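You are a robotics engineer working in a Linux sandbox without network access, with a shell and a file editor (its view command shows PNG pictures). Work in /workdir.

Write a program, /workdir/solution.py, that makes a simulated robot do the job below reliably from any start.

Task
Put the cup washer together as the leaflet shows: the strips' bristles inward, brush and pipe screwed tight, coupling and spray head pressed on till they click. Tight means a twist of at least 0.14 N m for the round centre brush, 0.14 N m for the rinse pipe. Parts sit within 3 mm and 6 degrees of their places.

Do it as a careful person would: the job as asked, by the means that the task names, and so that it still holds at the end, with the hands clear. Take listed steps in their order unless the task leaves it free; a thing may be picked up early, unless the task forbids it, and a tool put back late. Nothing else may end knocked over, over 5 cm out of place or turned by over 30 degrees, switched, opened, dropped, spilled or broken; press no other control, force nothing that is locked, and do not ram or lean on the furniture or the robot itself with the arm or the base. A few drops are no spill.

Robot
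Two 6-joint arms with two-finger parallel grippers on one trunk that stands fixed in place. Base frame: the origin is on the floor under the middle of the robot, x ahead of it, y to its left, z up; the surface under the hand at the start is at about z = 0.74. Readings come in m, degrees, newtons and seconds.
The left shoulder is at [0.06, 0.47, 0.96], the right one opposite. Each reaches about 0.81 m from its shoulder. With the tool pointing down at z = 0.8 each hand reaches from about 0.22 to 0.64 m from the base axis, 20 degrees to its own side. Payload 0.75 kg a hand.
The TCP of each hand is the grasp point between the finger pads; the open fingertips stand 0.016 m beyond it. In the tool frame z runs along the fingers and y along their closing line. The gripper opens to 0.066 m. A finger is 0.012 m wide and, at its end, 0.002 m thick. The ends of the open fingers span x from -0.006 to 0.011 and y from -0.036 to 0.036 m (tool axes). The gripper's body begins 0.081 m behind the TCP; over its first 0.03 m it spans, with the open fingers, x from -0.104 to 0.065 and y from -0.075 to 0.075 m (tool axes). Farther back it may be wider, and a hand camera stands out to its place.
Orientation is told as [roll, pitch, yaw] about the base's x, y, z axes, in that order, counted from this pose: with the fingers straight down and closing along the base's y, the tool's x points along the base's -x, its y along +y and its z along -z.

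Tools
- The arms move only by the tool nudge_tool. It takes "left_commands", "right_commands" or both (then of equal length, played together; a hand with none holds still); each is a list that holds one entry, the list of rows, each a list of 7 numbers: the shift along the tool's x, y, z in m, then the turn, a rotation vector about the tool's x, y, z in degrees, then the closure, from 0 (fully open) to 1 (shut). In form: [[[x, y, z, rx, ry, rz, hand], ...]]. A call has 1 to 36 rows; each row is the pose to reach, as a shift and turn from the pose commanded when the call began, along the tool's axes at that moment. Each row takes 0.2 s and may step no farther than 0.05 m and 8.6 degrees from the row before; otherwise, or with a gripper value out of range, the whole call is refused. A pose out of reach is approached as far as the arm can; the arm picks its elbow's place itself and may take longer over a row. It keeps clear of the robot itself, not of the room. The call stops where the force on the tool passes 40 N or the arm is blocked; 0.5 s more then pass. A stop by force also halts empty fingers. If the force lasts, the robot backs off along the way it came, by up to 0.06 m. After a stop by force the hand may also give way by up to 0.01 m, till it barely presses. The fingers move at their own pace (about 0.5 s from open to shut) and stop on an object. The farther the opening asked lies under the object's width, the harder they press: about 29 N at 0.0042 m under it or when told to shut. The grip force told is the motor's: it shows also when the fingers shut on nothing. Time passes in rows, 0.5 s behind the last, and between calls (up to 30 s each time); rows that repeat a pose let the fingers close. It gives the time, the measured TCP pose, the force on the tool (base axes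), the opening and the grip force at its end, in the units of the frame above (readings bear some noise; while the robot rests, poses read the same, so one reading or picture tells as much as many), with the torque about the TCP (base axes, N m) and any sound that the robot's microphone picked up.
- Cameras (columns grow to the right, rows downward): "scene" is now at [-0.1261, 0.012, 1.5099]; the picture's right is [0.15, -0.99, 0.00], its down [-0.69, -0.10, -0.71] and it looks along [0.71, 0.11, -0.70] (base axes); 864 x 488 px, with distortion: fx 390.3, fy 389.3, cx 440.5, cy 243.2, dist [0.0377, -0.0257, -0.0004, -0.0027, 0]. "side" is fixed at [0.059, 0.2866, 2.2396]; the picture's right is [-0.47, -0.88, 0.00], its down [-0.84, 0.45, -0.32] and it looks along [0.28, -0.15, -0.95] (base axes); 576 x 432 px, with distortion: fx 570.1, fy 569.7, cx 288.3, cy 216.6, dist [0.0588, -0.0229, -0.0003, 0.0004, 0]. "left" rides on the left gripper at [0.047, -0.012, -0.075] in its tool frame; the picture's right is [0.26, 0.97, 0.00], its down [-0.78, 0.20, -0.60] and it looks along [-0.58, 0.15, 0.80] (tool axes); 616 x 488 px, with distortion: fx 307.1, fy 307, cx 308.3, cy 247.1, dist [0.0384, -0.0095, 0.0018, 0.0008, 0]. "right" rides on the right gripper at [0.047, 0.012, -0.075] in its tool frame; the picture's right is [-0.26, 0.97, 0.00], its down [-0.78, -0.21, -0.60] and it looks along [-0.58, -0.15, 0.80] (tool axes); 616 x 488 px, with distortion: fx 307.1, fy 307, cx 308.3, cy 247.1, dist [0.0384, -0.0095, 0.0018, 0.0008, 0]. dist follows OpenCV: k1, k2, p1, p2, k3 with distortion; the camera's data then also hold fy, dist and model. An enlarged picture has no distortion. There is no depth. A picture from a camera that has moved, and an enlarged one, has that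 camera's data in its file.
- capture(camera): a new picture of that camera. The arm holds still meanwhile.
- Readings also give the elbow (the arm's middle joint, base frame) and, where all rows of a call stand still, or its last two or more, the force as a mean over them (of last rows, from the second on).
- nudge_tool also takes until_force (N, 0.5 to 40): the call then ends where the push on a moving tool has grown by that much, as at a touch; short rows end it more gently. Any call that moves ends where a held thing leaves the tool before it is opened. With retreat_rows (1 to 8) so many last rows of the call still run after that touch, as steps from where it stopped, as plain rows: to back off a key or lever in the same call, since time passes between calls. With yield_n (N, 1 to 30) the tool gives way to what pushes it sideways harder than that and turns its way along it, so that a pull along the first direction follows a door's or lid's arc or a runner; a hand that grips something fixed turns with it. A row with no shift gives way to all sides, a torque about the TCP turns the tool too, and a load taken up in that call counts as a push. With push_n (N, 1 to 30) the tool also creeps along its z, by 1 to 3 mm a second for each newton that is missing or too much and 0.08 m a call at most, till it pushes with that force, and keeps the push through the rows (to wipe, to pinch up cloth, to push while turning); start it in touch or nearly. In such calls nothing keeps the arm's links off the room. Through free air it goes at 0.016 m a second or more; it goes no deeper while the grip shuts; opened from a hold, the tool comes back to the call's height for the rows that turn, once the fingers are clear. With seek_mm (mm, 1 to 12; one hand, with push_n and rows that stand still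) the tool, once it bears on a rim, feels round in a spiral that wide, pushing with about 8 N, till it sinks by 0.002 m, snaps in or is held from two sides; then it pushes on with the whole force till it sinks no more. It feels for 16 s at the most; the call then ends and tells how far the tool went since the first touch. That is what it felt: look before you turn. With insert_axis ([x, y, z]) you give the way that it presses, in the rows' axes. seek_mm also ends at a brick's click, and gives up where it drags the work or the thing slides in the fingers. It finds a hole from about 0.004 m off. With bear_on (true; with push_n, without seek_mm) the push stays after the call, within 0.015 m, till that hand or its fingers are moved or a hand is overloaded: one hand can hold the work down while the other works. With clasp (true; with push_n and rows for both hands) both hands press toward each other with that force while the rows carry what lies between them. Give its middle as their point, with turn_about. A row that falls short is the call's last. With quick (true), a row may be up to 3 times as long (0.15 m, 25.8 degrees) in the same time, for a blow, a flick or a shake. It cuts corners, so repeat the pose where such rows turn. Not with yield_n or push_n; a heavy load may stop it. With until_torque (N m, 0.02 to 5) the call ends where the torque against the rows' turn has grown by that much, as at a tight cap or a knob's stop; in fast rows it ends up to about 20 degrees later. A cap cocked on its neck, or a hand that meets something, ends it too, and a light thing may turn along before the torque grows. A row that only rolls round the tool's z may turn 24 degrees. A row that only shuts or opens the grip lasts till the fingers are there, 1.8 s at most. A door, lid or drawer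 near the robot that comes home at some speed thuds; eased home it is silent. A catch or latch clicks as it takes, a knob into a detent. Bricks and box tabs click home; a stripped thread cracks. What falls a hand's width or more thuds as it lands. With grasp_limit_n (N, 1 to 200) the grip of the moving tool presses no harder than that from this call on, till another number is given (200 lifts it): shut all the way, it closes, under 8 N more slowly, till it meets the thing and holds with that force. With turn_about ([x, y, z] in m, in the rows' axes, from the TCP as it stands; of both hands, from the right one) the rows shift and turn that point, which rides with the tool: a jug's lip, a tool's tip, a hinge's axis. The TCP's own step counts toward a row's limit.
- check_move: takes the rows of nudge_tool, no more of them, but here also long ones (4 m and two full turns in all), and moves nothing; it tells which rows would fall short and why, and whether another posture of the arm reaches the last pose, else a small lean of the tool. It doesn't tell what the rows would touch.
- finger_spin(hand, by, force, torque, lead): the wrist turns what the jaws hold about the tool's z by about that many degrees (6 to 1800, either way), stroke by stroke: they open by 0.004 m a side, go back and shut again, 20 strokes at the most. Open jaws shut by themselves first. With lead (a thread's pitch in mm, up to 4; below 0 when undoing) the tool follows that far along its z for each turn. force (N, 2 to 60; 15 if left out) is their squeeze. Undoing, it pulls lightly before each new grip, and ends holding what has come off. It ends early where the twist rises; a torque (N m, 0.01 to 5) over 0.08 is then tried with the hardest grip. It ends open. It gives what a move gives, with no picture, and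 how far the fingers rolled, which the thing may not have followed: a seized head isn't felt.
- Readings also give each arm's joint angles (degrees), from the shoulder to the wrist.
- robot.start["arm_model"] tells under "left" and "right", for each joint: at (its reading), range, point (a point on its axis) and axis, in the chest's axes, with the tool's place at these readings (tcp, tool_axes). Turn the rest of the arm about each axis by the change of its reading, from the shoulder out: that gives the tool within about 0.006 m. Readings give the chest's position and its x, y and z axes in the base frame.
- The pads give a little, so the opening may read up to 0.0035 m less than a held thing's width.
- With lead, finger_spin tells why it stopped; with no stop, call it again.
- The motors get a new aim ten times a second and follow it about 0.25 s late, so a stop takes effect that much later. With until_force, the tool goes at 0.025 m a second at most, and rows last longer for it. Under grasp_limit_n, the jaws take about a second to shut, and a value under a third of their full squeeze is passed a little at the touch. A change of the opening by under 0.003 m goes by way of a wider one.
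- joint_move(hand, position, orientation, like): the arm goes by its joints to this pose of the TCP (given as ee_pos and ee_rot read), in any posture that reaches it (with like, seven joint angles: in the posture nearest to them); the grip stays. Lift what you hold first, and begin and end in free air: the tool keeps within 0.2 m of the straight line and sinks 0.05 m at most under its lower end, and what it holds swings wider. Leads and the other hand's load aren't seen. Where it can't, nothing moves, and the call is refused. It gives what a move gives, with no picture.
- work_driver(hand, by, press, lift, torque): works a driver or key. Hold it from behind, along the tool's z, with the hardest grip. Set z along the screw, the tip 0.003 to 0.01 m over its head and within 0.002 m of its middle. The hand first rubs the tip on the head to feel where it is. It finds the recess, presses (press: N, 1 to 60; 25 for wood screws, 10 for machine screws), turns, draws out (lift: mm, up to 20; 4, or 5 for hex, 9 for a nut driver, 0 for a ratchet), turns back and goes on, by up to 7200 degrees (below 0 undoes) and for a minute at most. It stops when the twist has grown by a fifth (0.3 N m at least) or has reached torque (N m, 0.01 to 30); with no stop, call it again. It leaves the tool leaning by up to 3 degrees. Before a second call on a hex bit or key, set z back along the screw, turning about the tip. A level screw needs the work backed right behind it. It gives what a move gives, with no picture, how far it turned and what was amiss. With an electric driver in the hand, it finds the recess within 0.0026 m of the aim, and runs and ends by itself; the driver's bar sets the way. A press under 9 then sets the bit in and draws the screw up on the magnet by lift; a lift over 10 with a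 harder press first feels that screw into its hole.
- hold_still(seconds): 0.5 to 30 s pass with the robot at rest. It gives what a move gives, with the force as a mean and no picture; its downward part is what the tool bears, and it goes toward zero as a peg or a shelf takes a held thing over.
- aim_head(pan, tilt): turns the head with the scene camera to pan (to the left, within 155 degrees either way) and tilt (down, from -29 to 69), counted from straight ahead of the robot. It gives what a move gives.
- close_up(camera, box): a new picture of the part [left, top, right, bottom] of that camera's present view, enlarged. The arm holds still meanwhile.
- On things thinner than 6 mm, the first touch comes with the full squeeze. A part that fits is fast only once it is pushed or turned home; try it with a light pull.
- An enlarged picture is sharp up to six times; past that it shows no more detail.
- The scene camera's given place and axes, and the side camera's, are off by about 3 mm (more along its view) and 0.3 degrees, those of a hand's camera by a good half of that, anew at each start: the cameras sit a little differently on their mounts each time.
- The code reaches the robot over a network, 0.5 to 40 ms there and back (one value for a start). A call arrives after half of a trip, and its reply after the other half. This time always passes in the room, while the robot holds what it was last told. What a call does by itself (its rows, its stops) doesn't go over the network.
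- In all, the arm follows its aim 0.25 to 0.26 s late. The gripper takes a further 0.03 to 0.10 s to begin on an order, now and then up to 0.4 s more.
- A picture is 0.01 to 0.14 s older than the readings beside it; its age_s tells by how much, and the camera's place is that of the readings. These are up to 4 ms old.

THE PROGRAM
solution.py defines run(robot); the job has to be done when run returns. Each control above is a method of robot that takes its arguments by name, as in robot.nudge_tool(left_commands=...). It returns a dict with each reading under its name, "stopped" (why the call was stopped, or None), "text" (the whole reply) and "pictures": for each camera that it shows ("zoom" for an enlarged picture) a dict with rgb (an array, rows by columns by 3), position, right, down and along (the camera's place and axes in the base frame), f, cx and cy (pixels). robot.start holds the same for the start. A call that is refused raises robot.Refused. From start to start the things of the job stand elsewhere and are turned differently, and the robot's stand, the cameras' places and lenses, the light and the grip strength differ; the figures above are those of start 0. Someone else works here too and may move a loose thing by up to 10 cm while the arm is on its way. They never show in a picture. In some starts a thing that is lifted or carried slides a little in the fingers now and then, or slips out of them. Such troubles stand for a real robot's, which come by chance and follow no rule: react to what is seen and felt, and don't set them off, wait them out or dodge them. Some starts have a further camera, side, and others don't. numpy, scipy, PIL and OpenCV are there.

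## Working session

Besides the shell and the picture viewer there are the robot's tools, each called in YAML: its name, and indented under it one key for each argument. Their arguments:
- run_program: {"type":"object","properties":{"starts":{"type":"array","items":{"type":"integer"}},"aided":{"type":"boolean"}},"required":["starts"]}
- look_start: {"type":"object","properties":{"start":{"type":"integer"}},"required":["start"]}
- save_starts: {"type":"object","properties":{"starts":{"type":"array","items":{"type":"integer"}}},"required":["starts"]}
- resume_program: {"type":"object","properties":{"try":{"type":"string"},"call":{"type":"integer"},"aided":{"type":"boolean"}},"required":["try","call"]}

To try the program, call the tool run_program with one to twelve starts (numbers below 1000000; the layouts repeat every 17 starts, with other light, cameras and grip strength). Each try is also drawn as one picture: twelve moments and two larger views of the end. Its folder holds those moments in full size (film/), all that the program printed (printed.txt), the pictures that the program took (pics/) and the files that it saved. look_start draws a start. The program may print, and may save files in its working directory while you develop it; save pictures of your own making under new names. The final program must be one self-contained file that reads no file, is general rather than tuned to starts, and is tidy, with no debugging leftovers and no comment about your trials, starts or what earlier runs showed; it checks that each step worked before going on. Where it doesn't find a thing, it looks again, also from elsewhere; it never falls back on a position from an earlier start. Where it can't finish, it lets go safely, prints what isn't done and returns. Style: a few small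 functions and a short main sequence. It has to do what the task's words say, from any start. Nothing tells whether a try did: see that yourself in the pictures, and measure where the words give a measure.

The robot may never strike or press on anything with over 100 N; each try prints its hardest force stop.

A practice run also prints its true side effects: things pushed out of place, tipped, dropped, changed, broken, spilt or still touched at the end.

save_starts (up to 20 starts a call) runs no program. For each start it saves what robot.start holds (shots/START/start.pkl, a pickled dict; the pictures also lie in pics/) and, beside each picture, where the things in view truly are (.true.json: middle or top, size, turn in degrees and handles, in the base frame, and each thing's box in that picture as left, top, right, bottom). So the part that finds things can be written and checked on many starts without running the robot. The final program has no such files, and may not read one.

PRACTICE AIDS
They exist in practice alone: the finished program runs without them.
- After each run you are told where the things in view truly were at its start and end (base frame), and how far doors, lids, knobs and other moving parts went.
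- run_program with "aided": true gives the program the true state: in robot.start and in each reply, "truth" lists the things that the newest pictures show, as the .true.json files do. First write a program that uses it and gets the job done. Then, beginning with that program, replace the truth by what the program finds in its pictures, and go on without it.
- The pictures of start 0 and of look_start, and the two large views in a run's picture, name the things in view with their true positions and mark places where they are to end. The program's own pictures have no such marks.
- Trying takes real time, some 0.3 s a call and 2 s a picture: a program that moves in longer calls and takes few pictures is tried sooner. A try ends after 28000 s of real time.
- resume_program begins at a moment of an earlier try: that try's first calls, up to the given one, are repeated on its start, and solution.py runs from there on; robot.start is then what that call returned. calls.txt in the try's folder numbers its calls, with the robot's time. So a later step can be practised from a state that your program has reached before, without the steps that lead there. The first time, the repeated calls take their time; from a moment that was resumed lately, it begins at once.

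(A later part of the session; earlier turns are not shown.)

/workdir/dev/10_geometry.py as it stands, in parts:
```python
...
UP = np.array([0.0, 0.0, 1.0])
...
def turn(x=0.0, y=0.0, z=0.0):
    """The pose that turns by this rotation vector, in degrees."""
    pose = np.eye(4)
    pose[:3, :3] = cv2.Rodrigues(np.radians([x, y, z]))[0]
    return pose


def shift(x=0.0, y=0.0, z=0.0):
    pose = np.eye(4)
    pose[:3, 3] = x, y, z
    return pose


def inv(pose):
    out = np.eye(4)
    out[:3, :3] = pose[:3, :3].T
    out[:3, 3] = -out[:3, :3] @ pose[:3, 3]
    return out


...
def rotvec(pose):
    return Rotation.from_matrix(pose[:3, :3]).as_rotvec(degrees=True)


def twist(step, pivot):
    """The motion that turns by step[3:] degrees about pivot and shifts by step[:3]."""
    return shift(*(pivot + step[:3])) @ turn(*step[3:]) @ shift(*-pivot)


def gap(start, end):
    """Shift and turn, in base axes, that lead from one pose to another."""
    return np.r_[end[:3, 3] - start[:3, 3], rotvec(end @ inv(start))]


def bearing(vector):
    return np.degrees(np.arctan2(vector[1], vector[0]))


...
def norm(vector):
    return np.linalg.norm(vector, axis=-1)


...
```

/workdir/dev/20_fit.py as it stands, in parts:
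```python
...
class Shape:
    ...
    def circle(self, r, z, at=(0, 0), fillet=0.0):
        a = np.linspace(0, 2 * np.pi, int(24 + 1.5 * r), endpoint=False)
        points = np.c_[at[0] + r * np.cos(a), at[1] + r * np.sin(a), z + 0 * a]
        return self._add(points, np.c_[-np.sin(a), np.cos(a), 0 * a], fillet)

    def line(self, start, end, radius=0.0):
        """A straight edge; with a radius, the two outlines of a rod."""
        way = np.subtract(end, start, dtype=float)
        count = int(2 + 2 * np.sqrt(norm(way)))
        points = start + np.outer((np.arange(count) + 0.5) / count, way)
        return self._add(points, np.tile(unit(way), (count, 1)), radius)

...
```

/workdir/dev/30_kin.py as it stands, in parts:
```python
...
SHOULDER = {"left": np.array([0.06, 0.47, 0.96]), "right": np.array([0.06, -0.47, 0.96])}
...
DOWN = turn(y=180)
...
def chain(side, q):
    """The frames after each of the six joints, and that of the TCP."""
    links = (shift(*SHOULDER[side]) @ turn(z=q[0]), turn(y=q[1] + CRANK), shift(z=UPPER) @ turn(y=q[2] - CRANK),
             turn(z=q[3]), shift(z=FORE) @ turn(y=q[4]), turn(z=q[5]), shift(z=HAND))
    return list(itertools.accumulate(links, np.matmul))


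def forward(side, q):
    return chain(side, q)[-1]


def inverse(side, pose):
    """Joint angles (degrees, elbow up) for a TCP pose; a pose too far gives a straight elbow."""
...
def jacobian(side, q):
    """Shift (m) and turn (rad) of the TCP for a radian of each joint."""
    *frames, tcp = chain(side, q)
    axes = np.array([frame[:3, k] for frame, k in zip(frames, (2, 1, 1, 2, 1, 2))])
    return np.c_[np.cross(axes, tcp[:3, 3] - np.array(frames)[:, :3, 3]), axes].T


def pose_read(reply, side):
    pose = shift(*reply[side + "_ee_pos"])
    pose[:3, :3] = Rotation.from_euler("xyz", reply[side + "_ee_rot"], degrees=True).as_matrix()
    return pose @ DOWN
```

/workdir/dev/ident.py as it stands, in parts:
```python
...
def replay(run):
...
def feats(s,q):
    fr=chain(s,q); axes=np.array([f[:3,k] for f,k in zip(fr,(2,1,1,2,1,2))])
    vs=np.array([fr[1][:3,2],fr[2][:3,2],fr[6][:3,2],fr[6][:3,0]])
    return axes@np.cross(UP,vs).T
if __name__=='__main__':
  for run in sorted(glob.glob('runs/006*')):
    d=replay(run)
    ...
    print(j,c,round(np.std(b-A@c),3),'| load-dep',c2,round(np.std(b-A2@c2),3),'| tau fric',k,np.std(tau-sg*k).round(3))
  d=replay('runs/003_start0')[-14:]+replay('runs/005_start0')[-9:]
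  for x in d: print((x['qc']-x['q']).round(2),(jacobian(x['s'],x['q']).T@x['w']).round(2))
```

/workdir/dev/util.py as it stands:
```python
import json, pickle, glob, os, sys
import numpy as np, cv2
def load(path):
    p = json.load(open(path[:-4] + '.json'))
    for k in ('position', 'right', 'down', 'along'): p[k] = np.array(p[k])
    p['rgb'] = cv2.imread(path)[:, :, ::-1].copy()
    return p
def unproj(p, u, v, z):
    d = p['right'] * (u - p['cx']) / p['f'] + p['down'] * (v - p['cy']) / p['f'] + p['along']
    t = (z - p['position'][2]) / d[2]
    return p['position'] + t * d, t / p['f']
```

View /workdir/view/a.png

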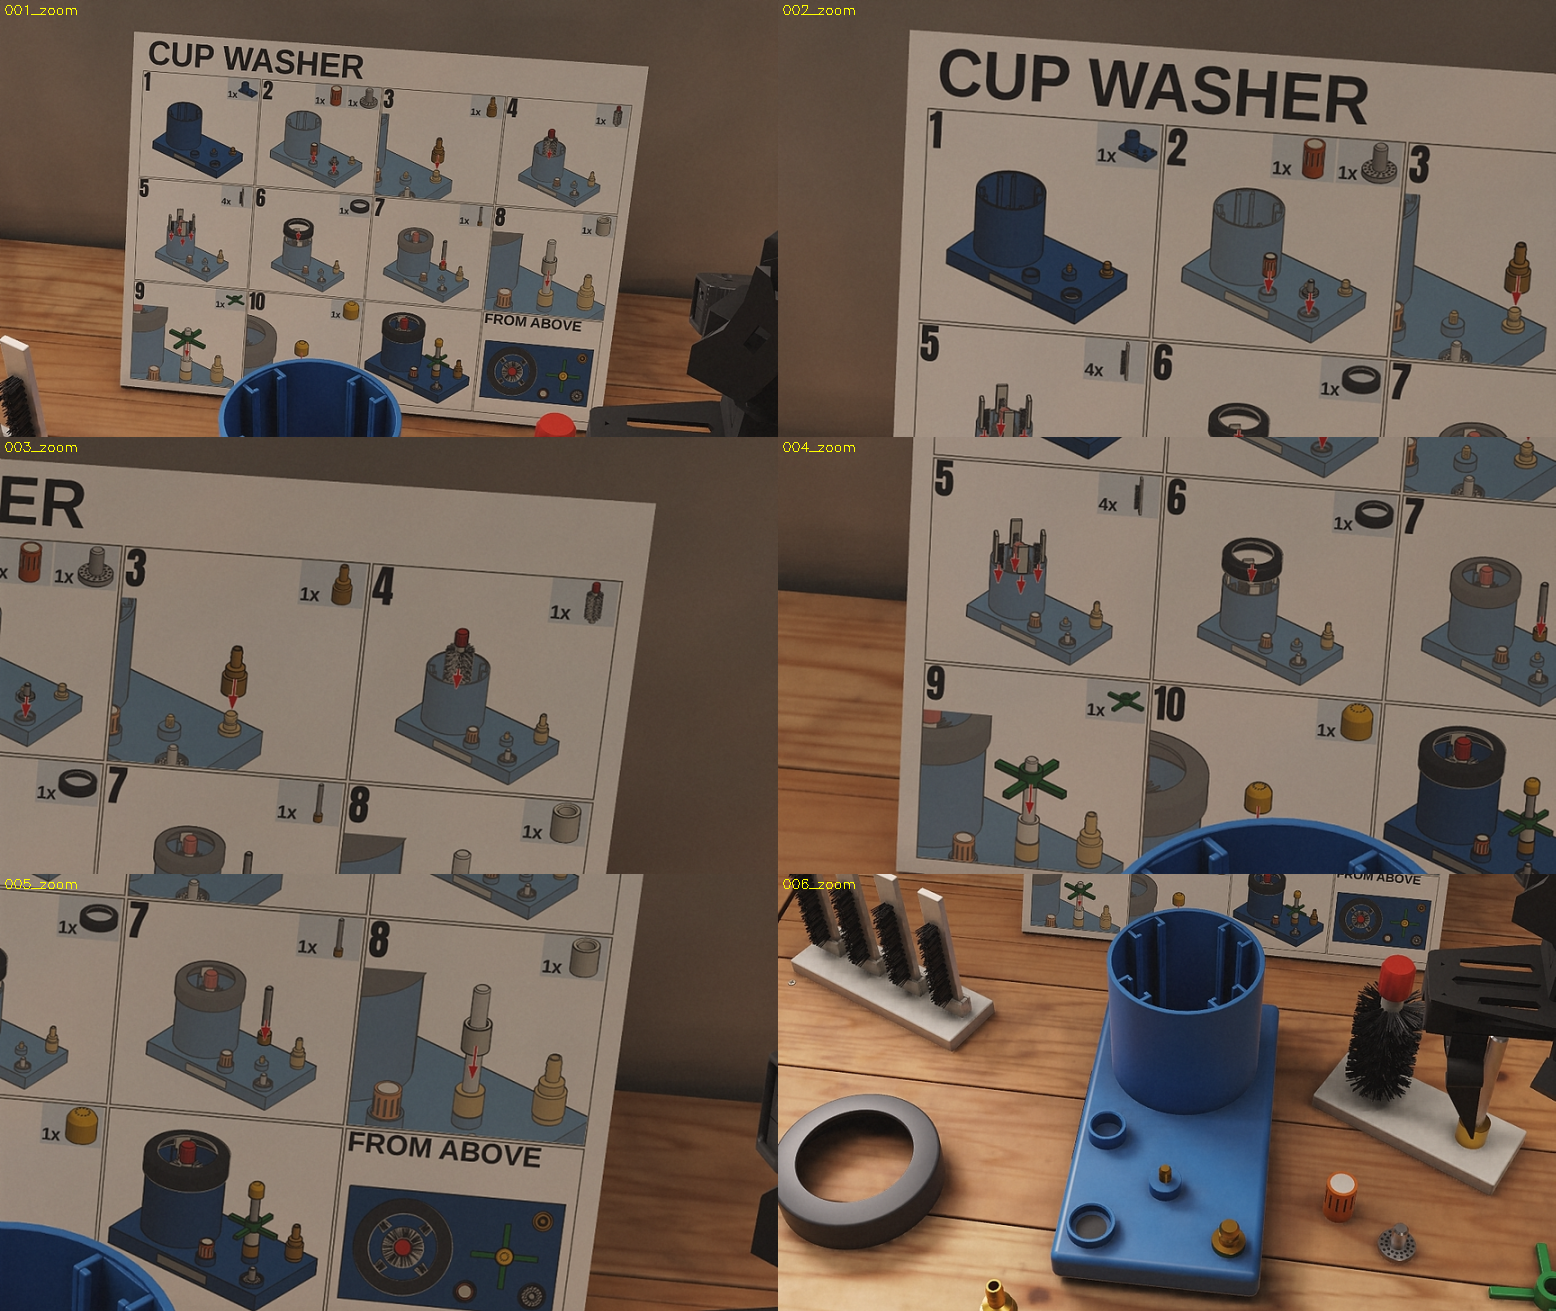

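View /workdir/view/b.png

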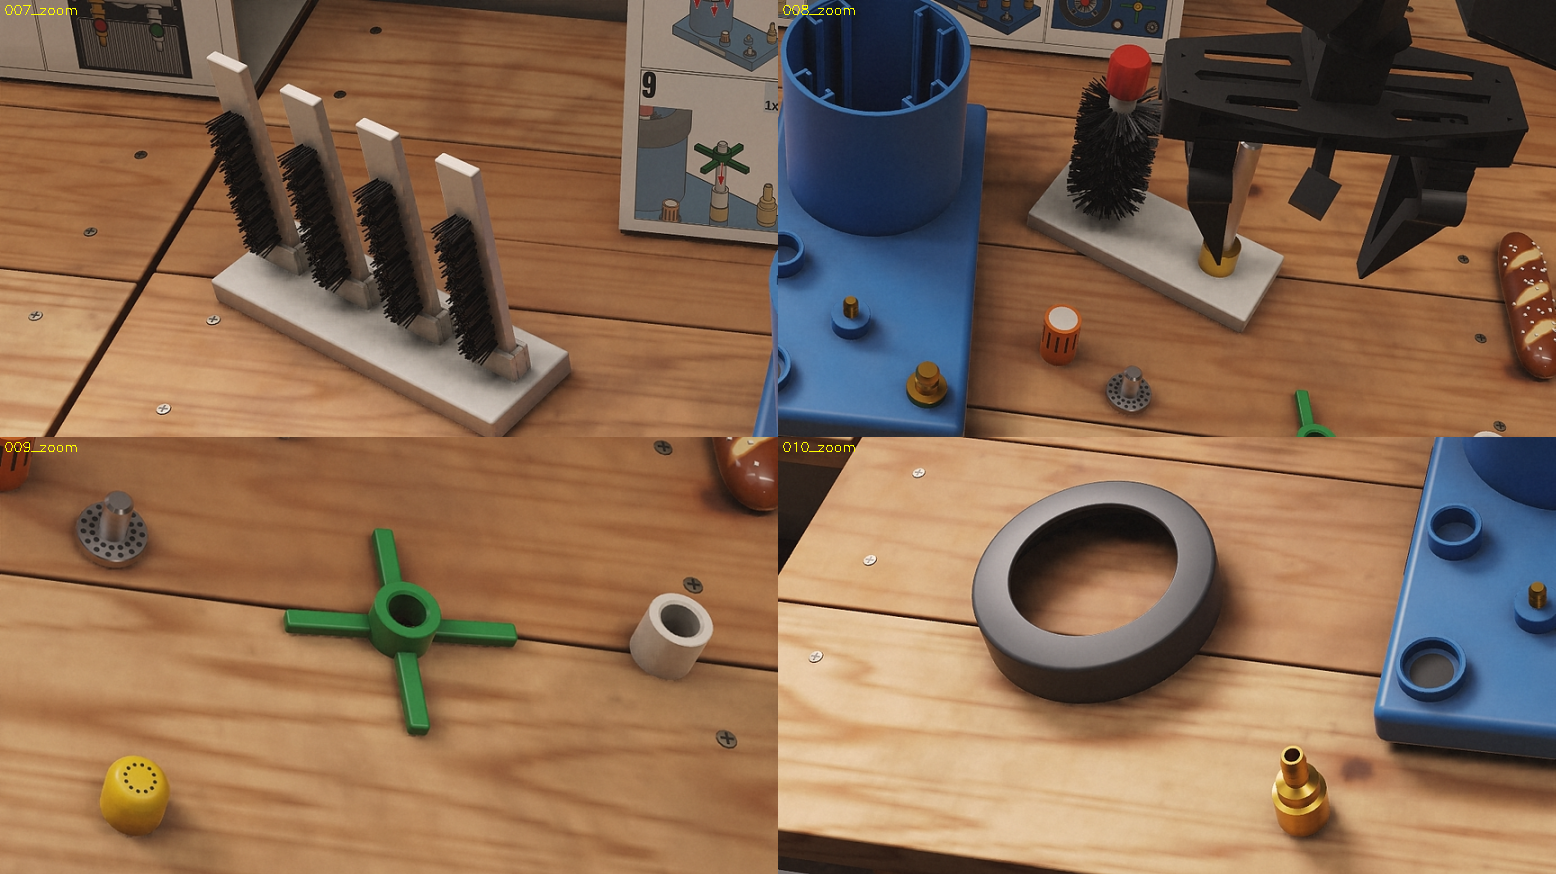

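```bash
cd /workdir; cat > dev/layouts.py <<'E'
import json, glob, numpy as np
NAMES={'blue cup washer':'washer','grey pot ring':'ring','orange tablet cage':'cage','drain sieve':'sieve','brass hose coupling':'coupling','round centre brush':'brush','rinse pipe':'pipe','white valve sleeve':'sleeve','green cup rest':'rest','yellow spray head':'head','brush strip':'strip','peg holder':'holder'}
def layout(n):
    seen=[]
    for f in sorted(glob.glob(f'/workdir/shots/{n}/pics/*.true.json')):
        d=json.load(open(f)); d=d if isinstance(d,list) else d.get('things',d)
        for t in d:
            c=t.get('centre') or t.get('top')
            if c and not any(s['name']==t['name'] and np.allclose(s.get('centre') or s.get('top'),c,atol=2e-3) for s in seen): seen.append(t)
    return seen
E
python3 - <<'E'
import sys; sys.path.insert(0,'/workdir/dev')
from layouts import *
L=layout(0); print([t['name'] for t in L]); print([ {k:v for k,v in t.items()} for t in L if t['name'] in('blue cup washer','brush strip')][:2])
E
```

```text
['blue cup washer', 'brush strip', 'brush strip', 'brush strip', 'brush strip', 'grey pot ring', 'drain sieve', 'orange tablet cage', 'white valve sleeve', 'green cup rest', 'round centre brush', 'brass hose coupling', 'rinse pipe', 'yellow spray head', 'peg holder', 'mustard dip']
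[{'name': 'blue cup washer', 'centre': [0.483, 0.097, 0.817], 'size': [0.296, 0.16, 0.154], 'yaw': -178.0, 'tilt': 0, 'foot_top_z': [0.74, 0.894]}, {'name': 'brush strip', 'centre': [0.654, 0.471, 0.826], 'size': [0.024, 0.024, 0.14], 'yaw': -114.0, 'tilt': 2, 'foot_top_z': [0.755, 0.896]}]
```

```bash
cd /workdir; cat > dev/plot_layouts.py <<'E'
import sys; sys.path.insert(0,'/workdir/dev')
from layouts import *
import cv2
S=480
tiles=[]
for n in range(17):
    im=np.full((330,560,3),255,np.uint8)
    P=lambda x,y:(int(280-y*S),int(400-x*S+40))
    for sy in (0.47,-0.47):
        for r,c in((0.52,(200,255,200)),(0.6,(220,220,220)),(0.72,(220,220,255))): cv2.circle(im,P(0.06,sy),int(r*S),c,1)
    cv2.line(im,P(0.23,1),P(0.23,-1),(200,200,200),1)
    for t in layout(n):
        c=t.get('centre') or t.get('top'); nm=NAMES.get(t['name'],t['name'][:6]); a=np.radians(t.get('yaw',0)); R=np.array([[np.cos(a),-np.sin(a)],[np.sin(a),np.cos(a)]])
        sx,sy=t['size'][:2]
        if nm in('ring','cage','sieve','coupling','brush','pipe','sleeve','head','rest'): cv2.circle(im,P(*c[:2]),int(sx/2*S),(0,0,0),1)
        else: cv2.polylines(im,[np.array([P(*(c[:2]+R@[i*sx/2,j*sy/2])) for i,j in((1,1),(1,-1),(-1,-1),(-1,1))])],True,(255,0,0) if nm=='washer' else (90,90,90),1)
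        if nm=='washer':
            for (x,y,r) in((-68,0,64),(73,0,6),(26,-54,16),(118,-52,19),(120,54,8)): cv2.circle(im,P(*(c[:2]+R@[x/1e3,y/1e3])),int(r/1e3*S),(255,0,0),1)
        elif nm not in('strip','holder'): u,v=P(*c[:2]); cv2.putText(im,nm[:4],(u-12,v-8),0,0.36,(0,0,200),1)
    cv2.putText(im,str(n),(5,22),0,0.8,(0,0,0),2); cv2.rectangle(im,(0,0),(559,329),(0,0,0),1); tiles.append(im)
tiles.append(tiles[0]*0)
for k in range(2): cv2.imwrite(f'view/lay{k}.png',np.vstack([np.hstack(tiles[9*k+3*r:9*k+3*r+3]) for r in range(3)]))
E
python3 dev/plot_layouts.py
```

```text
(no output)
```

View /workdir/view/lay0.png

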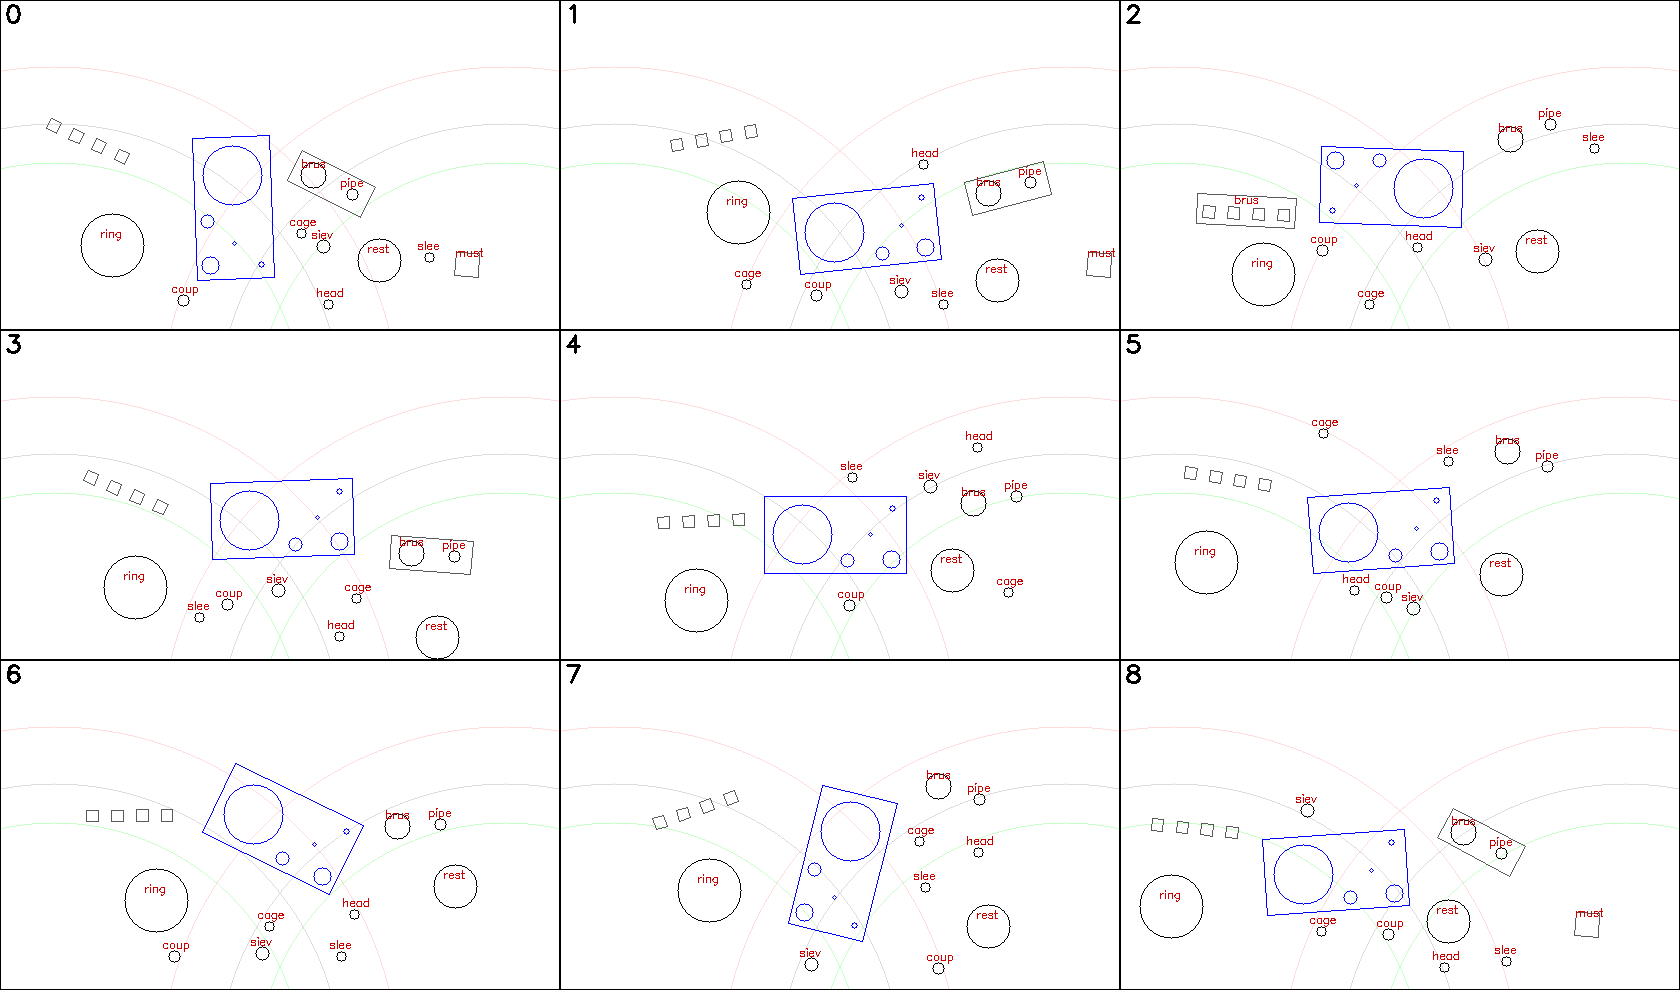

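View /workdir/view/lay1.png

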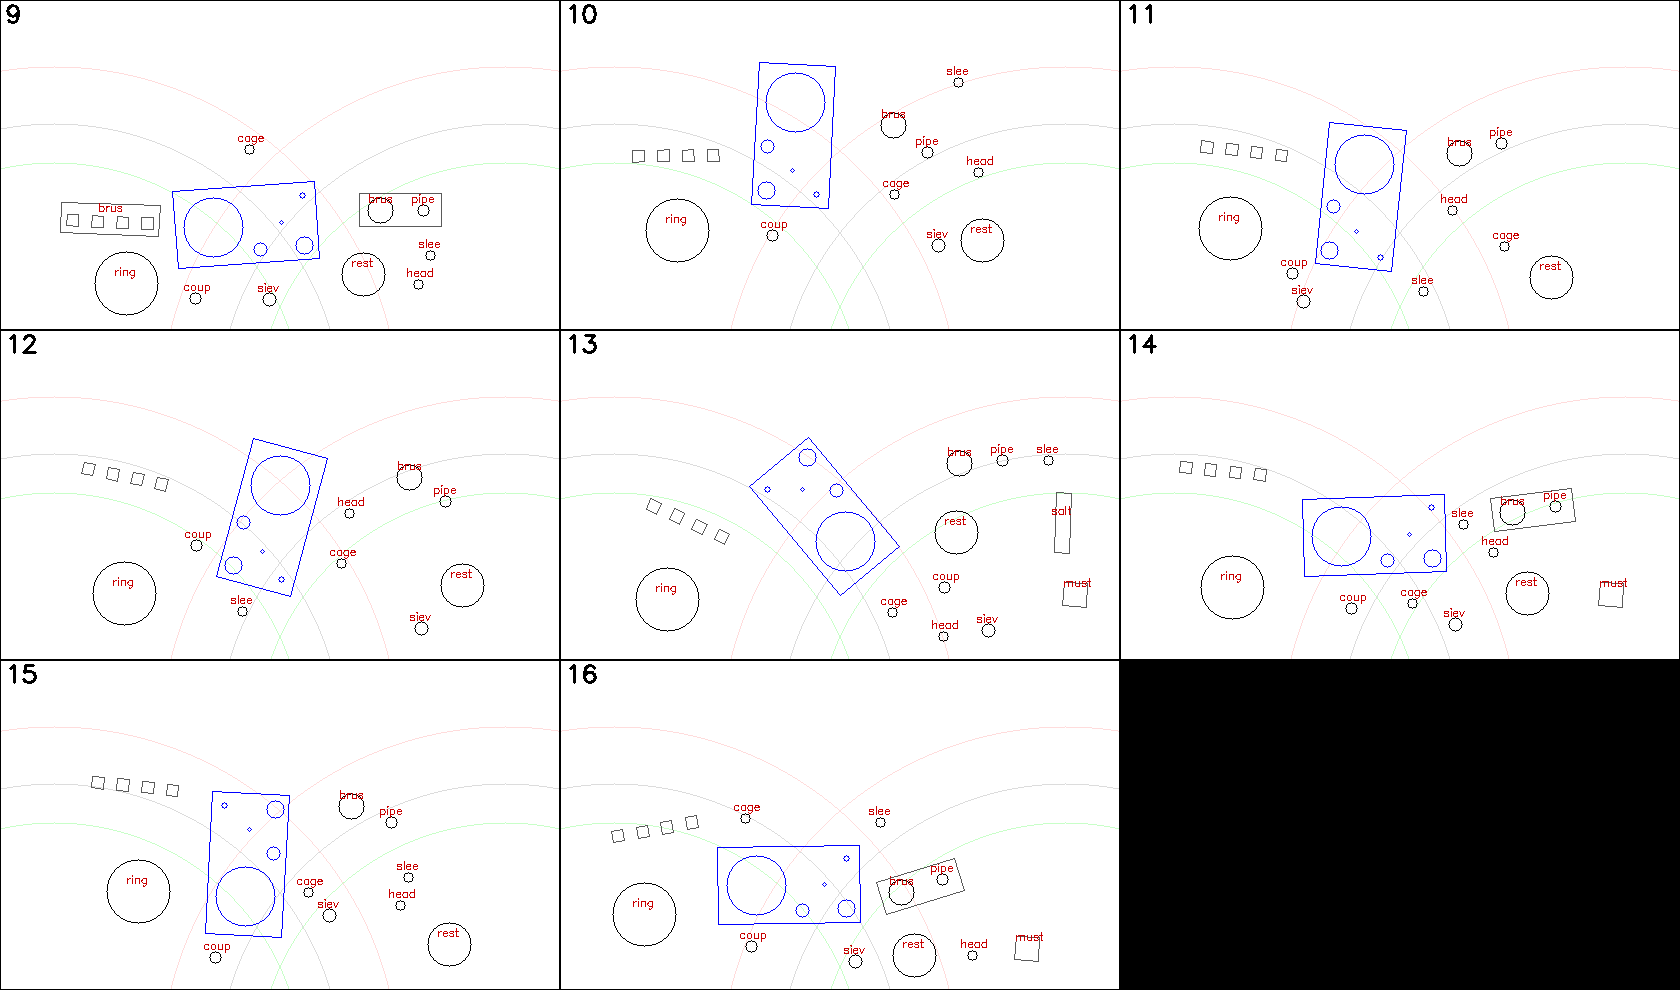

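```bash
cd /workdir; cat > dev/ident2.py <<'E'
import sys; sys.path.insert(0,'/workdir/dev')
from ident import *
d=[x for run in sorted(glob.glob('runs/006*')) for x in replay(run)]+replay('runs/003_start0')+replay('runs/005_start0')
for j in range(6):
    F=np.array([feats(x['s'],x['q'])[j] for x in d]); tau=np.array([(jacobian(x['s'],x['q']).T@x['w'])[j] for x in d]); b=np.array([(x['qc']-x['q'])[j] for x in d])
    cols={0:[],1:[0,1,2,3],2:[1,2,3],3:[2,3],4:[2,3],5:[3]}[j]
    A=np.c_[-tau,F[:,cols],np.ones(len(d))]; ok=np.ones(len(d),bool)
    for _ in range(4):
        c=np.linalg.lstsq(A[ok],b[ok],rcond=None)[0]; r=b-A@c; ok=abs(r)<3*np.std(r[ok])
    print(j,'K',round(57.3/c[0]),c[1:],'moments',c[1:]/c[0],'res',r[ok].std().round(3),ok.sum(),len(d))
E
python3 dev/ident2.py; cat runs/005_start0/calls.txt | tail -12 | cut -c1-260; python3 - <<'E'
import pickle
s=pickle.load(open('/workdir/shots/0/start.pkl','rb'))
print([ (j['range']) for j in s['arm_model']['left']['joints']] if 'joints' in s['arm_model']['left'] else s['arm_model']['left'])
L=pickle.load(open('/workdir/runs/005_start0/log.pkl','rb'))
for n,k,r in L:
    if r.get('stopped'): print(r['text'][:900]); break
E
```

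```text
0 K 81 [0.025] moments [0.036] res 0.297 231 231
1 K 338 [ 0.152 -1.145  0.569  0.039  0.046] moments [ 0.9   -6.759  3.361  0.228  0.274] res 0.558 231 231
2 K 174 [-2.96  -0.551  0.061  2.464] moments [-8.999 -1.676  0.187  7.491] res 0.301 225 231
3 K 74 [-0.6    0.061 -0.037] moments [-0.773  0.079 -0.048] res 0.221 226 231
4 K 3153 [-0.26   0.12  -0.022] moments [-14.326   6.588  -1.236] res 0.235 228 231
5 K 15 [-0.054  0.005] moments [-0.014  0.001] res 0.319 226 231
35 35.8 s nudge_tool
36 37.5 s nudge_tool
37 39.2 s nudge_tool
38 41.0 s nudge_tool
39 42.5 s nudge_tool
40 42.5 s capture
41 44.0 s nudge_tool
42 44.1 s capture
43 49.5 s nudge_tool
44 50.5 s nudge_tool
45 52.0 s nudge_tool
46 53.1 s nudge_tool
{'at': [-45.27, 2.43, 0.0, 97.85, -0.07, 81.3, -45.14], 'range': [[-175.0, 175.0], [-104.0, 70.0], [0.0, 0.0], [2.0, 178.0], [-175.0, 175.0], [-105.0, 126.0], [-175.0, 175.0]], 'point': [[0.06, 0.47, -0.048], [0.06, 0.47, 0.0], [0.06, 0.47, 0.0], [0.1108, 0.5213, 0.2972], [0.2493, 0.6611, 0.2615], [0.3186, 0.731, 0.2436], [0.3164, 0.7291, 0.1389]], 'axis': [[0.0, 0.0, -1.0], [-0.7104, 0.7038, 0.0], [0.0, 0.0, 0.0], [-0.7104, 0.7038, 0.0], [-0.6925, -0.699, 0.1785], [-0.7103, 0.7039, 0.0013], [0.0203, 0.0187, 0.9996]], 'slides': [False, False, False, False, False, False, False], 'tcp': [0.3146, 0.7273, 0.044], 'tool_axes': [[-0.9998, -0.0027, 0.0196], [-0.0031, 0.9998, -0.0186], [-0.0195, -0.0187, -0.9996]]}
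t: 44.0
left_ee_pos: [0.4772, 0.1172, 0.9045]
left_ee_rot: [-8.6, -6.8, -88.6]
left_contact_force: [-6.7, 4.5, -15.5]
left_moment: [-0.19, -0.25, -0.02]
left_gripper_width: 0.0042
left_grasp_force: 29.0
left_joint angles: [36.4, 45.5, 0.0, 49.7, 10.5, 87.6, -53.5]
left_elbow: [0.2659, 0.3179, 1.1279]
right_ee_pos: [0.2993, -0.3994, 1.0443]
right_ee_rot: [0.0, 0.8, 16.6]
right_contact_force: [-0.4, -0.3, 0.6]
right_moment: [0.01, 0.02, 0.02]
right_gripper_width: 0.0661
right_grasp_force: 0.0
right_joint angles: [16.5, -20.1, 0.0, 113.5, 0.0, 87.4, -0.2]
right_elbow: [0.0152, -0.483, 1.2621]
left joints allow a turn about the tool's z of: [120.0, -220.0]
chest position: [0.0, 0.0001, 0.9599]
chest axes: [[1.0, 0.0, -0.0001], [0.0, 1.0, -0.0001], [0.0001, 0.0001, 1.0]]
head pan, tilt: [8.5, 44.4]
stops so far: 1
stopped in row 6 (left hand): the arm was blocked; the commanded pose is now th
```

```bash
cd /workdir; cat > dev/log.py <<'E'


import pickle
class Log:
    def __init__(self, robot):
        self.robot, self.start, self.Refused, self.log = robot, robot.start, robot.Refused, []
        self.truth = robot.start.get('truth')
        self.add('start', {}, robot.start)
    def add(self, name, kw, r):
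        d = {k: v for k, v in r.items() if k != 'pictures'}
        d['pictures'] = {c: {k: v for k, v in p.items() if k != 'rgb'} for c, p in (r.get('pictures') or {}).items()}
        self.log.append((name, kw, d))
        if r.get('truth'): self.truth = r['truth']
    def __getattr__(self, name):
        def call(**kw):
            r = getattr(self.robot, name)(**kw)
            self.add(name, kw, r)
            return r
        return call
    def save(self):
        pickle.dump(self.log, open('log.pkl', 'wb'))
    def true(self, name):
        return [t for t in self.truth if name in t['name']]
np.set_printoptions(precision=2, suppress=True, linewidth=200)
E
cat > dev/e4.py <<'E'
FRICTION = np.array([0.25, 0.58, 0.44, 0.07, 0.08, 0.3])
STIFFNESS = np.array([75, 265, 227, 56, 300, 60])
WEIGHTS = np.array([3.5, 2.3, 1.35])
def sag(side, q):
    frames = chain(side, q)
    axes = jacobian(side, q)[3:].T
    levers = axes @ np.cross(UP, [frames[k][:3, 2] for k in (1, 2, 6)]).T
    beyond = np.array([[0, 0, 0], [1, 1, 0], [0, 1, 1], [0, 0, 1], [0, 0, 1], [0, 0, 0]])
    return -np.degrees((levers * beyond) @ WEIGHTS / STIFFNESS)

class Arm:
    def __init__(self, robot, side):
        self.robot, self.side, self.closure = robot, side, 0.0
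        self.bias, self.drag, self.way = np.zeros(6), FRICTION.copy(), np.zeros(6)
        self.note(robot.start); self.relax = True; self.hold = 2
    def note(self, reply):
        self.reply, self.q = reply, inverse(self.side, pose_read(reply, self.side))
    @property
    def pose(self): return forward(self.side, self.q)
    def jump(self, pose):
        rpy = Rotation.from_matrix((pose @ DOWN)[:3, :3]).as_euler('xyz', degrees=True)
        self.note(self.robot.joint_move(hand=self.side, position=pose[:3, 3].tolist(), orientation=rpy.tolist()))
        self.aim = pose
    def send(self, aims, **options):
        for i in range(0, len(aims), 36):
            steps = [inv(self.aim) @ a for a in aims[i:i + 36]]
            rows = [[*s[:3, 3].tolist(), *rotvec(s).tolist(), self.closure] for s in steps]
            self.note(self.robot.nudge_tool(**{self.side + '_commands': [rows]}, **options))
            self.aim = aims[i:i + 36][-1]
            if self.reply['stopped']:
                print('STOP', self.reply['stopped']); self.aim = self.pose; return
    def follow(self, path, learn=True, loads=None):
        start, aims = self.q, []
        for k, (before, q) in enumerate(zip([start] + path, path)):
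            way = np.clip((q - before) / 0.04, -1, 1)
            centre = q + sag(self.side, q) + self.bias
            if loads is not None: centre = centre + np.degrees(jacobian(self.side, q).T @ loads[k] / STIFFNESS)
            aims.append(forward(self.side, centre + self.drag * way))
        self.send(aims + aims[-1:] * self.hold + [forward(self.side, centre)] * self.relax)
        if learn:
            miss = (q - self.q) * (np.abs(way) > 0.99)
            flip = (way * self.way < 0) & (np.abs(q - start) < 2)
            self.drag = np.clip(self.drag + flip * miss * way / 2, 0.3 * FRICTION, 2.5 * FRICTION)
            self.bias += miss * np.where(flip, 0.5, 1)
            self.way = np.where(np.abs(way) > 0.99, way, self.way)
    def line(self, goal, step=0.02, **kw):
        way = gap(self.pose, goal); n = int(np.ceil(max(norm(way[:3]) / step, norm(way[3:]) / 6)))
        self.follow([inverse(self.side, twist(way * (k + 1) / n, self.pose[:3, 3]) @ self.pose) for k in range(n)], **kw)
    def swing(self, goal):
        q = inverse(self.side, goal); n = int(np.ceil(np.abs(q - self.q).sum() / 6)) 
        self.follow(list(np.linspace(self.q, q, n + 1)[1:]))
    def grip(self, closure):
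        self.closure = closure; self.send([self.aim] * 3)
def lean(side, p, tilt, roll=0.0, heading=None):
    h = bearing(np.asarray(p) - SHOULDER[side]) if heading is None else heading
    return shift(*p) @ turn(z=h) @ turn(y=-tilt) @ turn(z=roll) @ DOWN

def run(robot):
    robot = Log(robot); rng = np.random.default_rng(1)
    try:
        arms = {s: Arm(robot, s) for s in ('left', 'right')}
        for s, a in arms.items(): a.jump(lean(s, [0.28, 0.55 * (1 if s == 'left' else -1), 1.05], 0))
        for s, a in arms.items():
            for k in range(6):
                a.relax, a.hold = [(True, 2), (False, 2), (True, 4)][k % 3]
                while True:
                    T = lean(s, [rng.uniform(0.3, 0.6), rng.uniform(-0.2, 0.3) * (1 if s == 'left' else -1), rng.uniform(1.0, 1.03)], rng.uniform(0, 40), rng.uniform(-60, 60)); q = inverse(s, T)
                    if q[2] > 32 and q[4] > 22: break
                a.swing(T); out = [gap(a.pose, T)[:3] * 1e3]
                for j in range(2): a.line(T); out.append(gap(a.pose, T)[:3] * 1e3)
                for d in ([0, 0, -0.03], rng.normal(size=3) * 0.003, None, rng.normal(size=3) * 0.001, [0, 0, -0.015]):
                    if d is not None: T = shift(*d) @ T
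                    a.line(T); out.append(gap(a.pose, T)[:3] * 1e3)
                p = a.pose; a.note(robot.hold_still(seconds=3))
                print(s, a.relax, a.hold, norm(np.array(out)).round(1), 'creep', (norm(gap(p, a.pose)[:3]) * 1e3).round(1), 'bias', a.bias, 'drag', a.drag, q.round())
            a.swing(lean(s, [0.28, 0.55 * (1 if s == 'left' else -1), 1.05], 0))
    finally:
        robot.save()
E
cat dev/10_geometry.py dev/30_kin.py dev/log.py dev/e4.py > solution.py
```

```text
(no output)
```

run_program:
  starts: [1]

```text
start 1: the program ran to its end; ended at 254 s after 116 calls; force stops 0; side effects: none; picture: runs/007_start1/film.png
truly, at the start (base frame, m): blue cup washer middle [0.44, -0.056, 0.817], turned -84.0 degrees; brush strip middle [0.614, 0.339, 0.826], turned -80.0 degrees; brush strip middle [0.624, 0.288, 0.826], turned -80.0 degrees; brush strip middle [0.633, 0.237, 0.826], turned -80.0 degrees; brush strip middle [0.643, 0.186, 0.826], turned -80.0 degrees; grey pot ring middle [0.474, 0.212, 0.757], turned 122.0 degrees; drain sieve middle [0.309, -0.129, 0.754], turned -173.0 degrees; orange tablet cage middle [0.324, 0.194, 0.759], turned 43.0 degrees; white valve sleeve middle [0.282, -0.215, 0.753], turned -107.0 degrees; green cup rest middle [0.333, -0.328, 0.749], turned 82.0 degrees; round centre brush middle [0.513, -0.31, 0.831], turned 105.0 degrees; brass hose coupling middle [0.301, 0.049, 0.768], turned 174.0 degrees; rinse pipe middle [0.536, -0.397, 0.818], turned 105.0 degrees; yellow spray head middle [0.575, -0.174, 0.751], turned -175.0 degrees; peg holder middle [0.524, -0.35, 0.755], turned -75.0 degrees; mustard dip middle [0.365, -0.54, 0.751], turned -93.0 degrees
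truly, at the end (base frame, m): blue cup washer middle [0.44, -0.056, 0.817], turned -84.0 degrees; brush strip middle [0.614, 0.339, 0.826], turned -80.0 degrees; brush strip middle [0.624, 0.288, 0.826], turned -80.0 degrees; brush strip middle [0.633, 0.237, 0.826], turned -80.0 degrees; brush strip middle [0.643, 0.186, 0.826], turned -80.0 degrees; grey pot ring middle [0.474, 0.212, 0.757], turned 122.0 degrees; drain sieve middle [0.309, -0.129, 0.754], turned -173.0 degrees; orange tablet cage middle [0.324, 0.194, 0.759], turned 43.0 degrees; white valve sleeve middle [0.282, -0.215, 0.753], turned -107.0 degrees; green cup rest middle [0.333, -0.328, 0.749], turned 82.0 degrees; round centre brush middle [0.513, -0.31, 0.831], turned 105.0 degrees; brass hose coupling middle [0.301, 0.049, 0.768], turned 174.0 degrees; rinse pipe middle [0.536, -0.397, 0.818], turned 105.0 degrees; yellow spray head middle [0.575, -0.174, 0.751], turned -175.0 degrees; mustard dip middle [0.365, -0.54, 0.751], turned -93.0 degrees; herb dip middle [0.365, -0.635, 0.751], turned -89.0 degrees
left True 2 [4.3 4.2 1.8 2.7 2.2 4.5 1.2 3.6] creep 0.5 bias [-0.09 -0.09 -0.02  0.11 -0.18  0.  ] drag [0.13 0.58 0.44 0.18 0.02 0.59] [-26.  -5. 115.  -0.  32.  23.]
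left False 2 [1.3 1.3 1.7 3.1 1.3 1.3 5.1 1.2] creep 1.0 bias [ 0.04 -0.33  0.2  -0.08  0.08  0.17] drag [0.14 0.66 0.2  0.04 0.02 0.25] [-59.  32.  54.   0.  83. -30.]
left True 4 [1.  0.8 1.5 4.  4.3 2.8 0.9 1.1] creep 0.7 bias [-0.18 -0.   -0.31  0.15 -0.02 -0.16] drag [0.15 0.56 0.42 0.18 0.1  0.29] [-33.   8.  96.  -0.  40.  55.]
left True 2 [3.4 2.4 1.9 1.1 3.1 1.1 0.7 2.2] creep 0.5 bias [ 0.1  -0.01 -0.26 -0.03 -0.12  0.19] drag [0.22 0.74 0.28 0.02 0.05 0.09] [-38.  -4. 105.   0.  58. -30.]
left False 2 [1.5 0.9 0.4 2.  7.  2.  0.2 4.1] creep 0.9 bias [ 0.05 -0.4   0.59 -0.23 -0.5   0.16] drag [0.23 0.69 0.58 0.13 0.2  0.1 ] [-34.  31.  60.  -0.  58.  35.]
left True 4 [1.7 0.9 0.6 1.3 1.2 2.6 1.6 2.2] creep 0.6 bias [-0.03 -0.08  0.11 -0.2  -0.47  0.23] drag [0.26 0.66 0.38 0.02 0.02 0.09] [-49.  10.  97.  -0.  33.  31.]
right True 2 [3.1 2.5 1.8 2.9 0.3 2.  2.7 1.5] creep 1.8 bias [ 0.03 -0.04 -0.48  0.11  0.19  0.04] drag [0.28 0.73 0.44 0.02 0.07 0.18] [ 52.  34.  49.   0.  79. -10.]
right False 2 [3.5 2.8 3.5 3.  1.7 1.2 1.  2.7] creep 1.2 bias [ 0.1  -0.57  0.71 -0.04 -0.23  0.47] drag [0.19 0.75 0.44 0.02 0.11 0.24] [ 28.  30.  59.   0.  61. -12.]
right True 4 [3.6 1.7 0.5 1.9 2.3 0.5 1.4 0.6] creep 0.4 bias [-0.04 -0.14  0.16 -0.   -0.08 -0.11] drag [0.2  0.64 0.28 0.12 0.11 0.24] [ 56.  21.  70.   0.  78. -32.]
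right True 2 [1.9 1.1 1.7 1.1 2.3 2.5 3.3 1.6] creep 0.9 bias [ 0.03  0.05  0.02  0.02 -0.01  0.11] drag [0.23 0.54 0.25 0.02 0.2  0.3 ] [ 48.   1. 101.  -0.  62.  32.]
right False 2 [4.3 2.9 1.9 5.5 3.5 0.9 4.2 3. ] creep 1.1 bias [-0.28 -0.17  0.55  0.1  -0.38 -0.35] drag [0.25 0.74 0.18 0.09 0.02 0.28] [44. 37. 53. -0. 54. 58.]
right True 4 [1.8 5.4 1.6 1.1 1.7 2.5 2.1 1.8] creep 0.8 bias [-0.03 -0.3   0.24  0.01 -0.43 -0.02] drag [0.31 0.69 0.5  0.02 0.02 0.22] [40.  7. 94. -0. 61. 15.]
```

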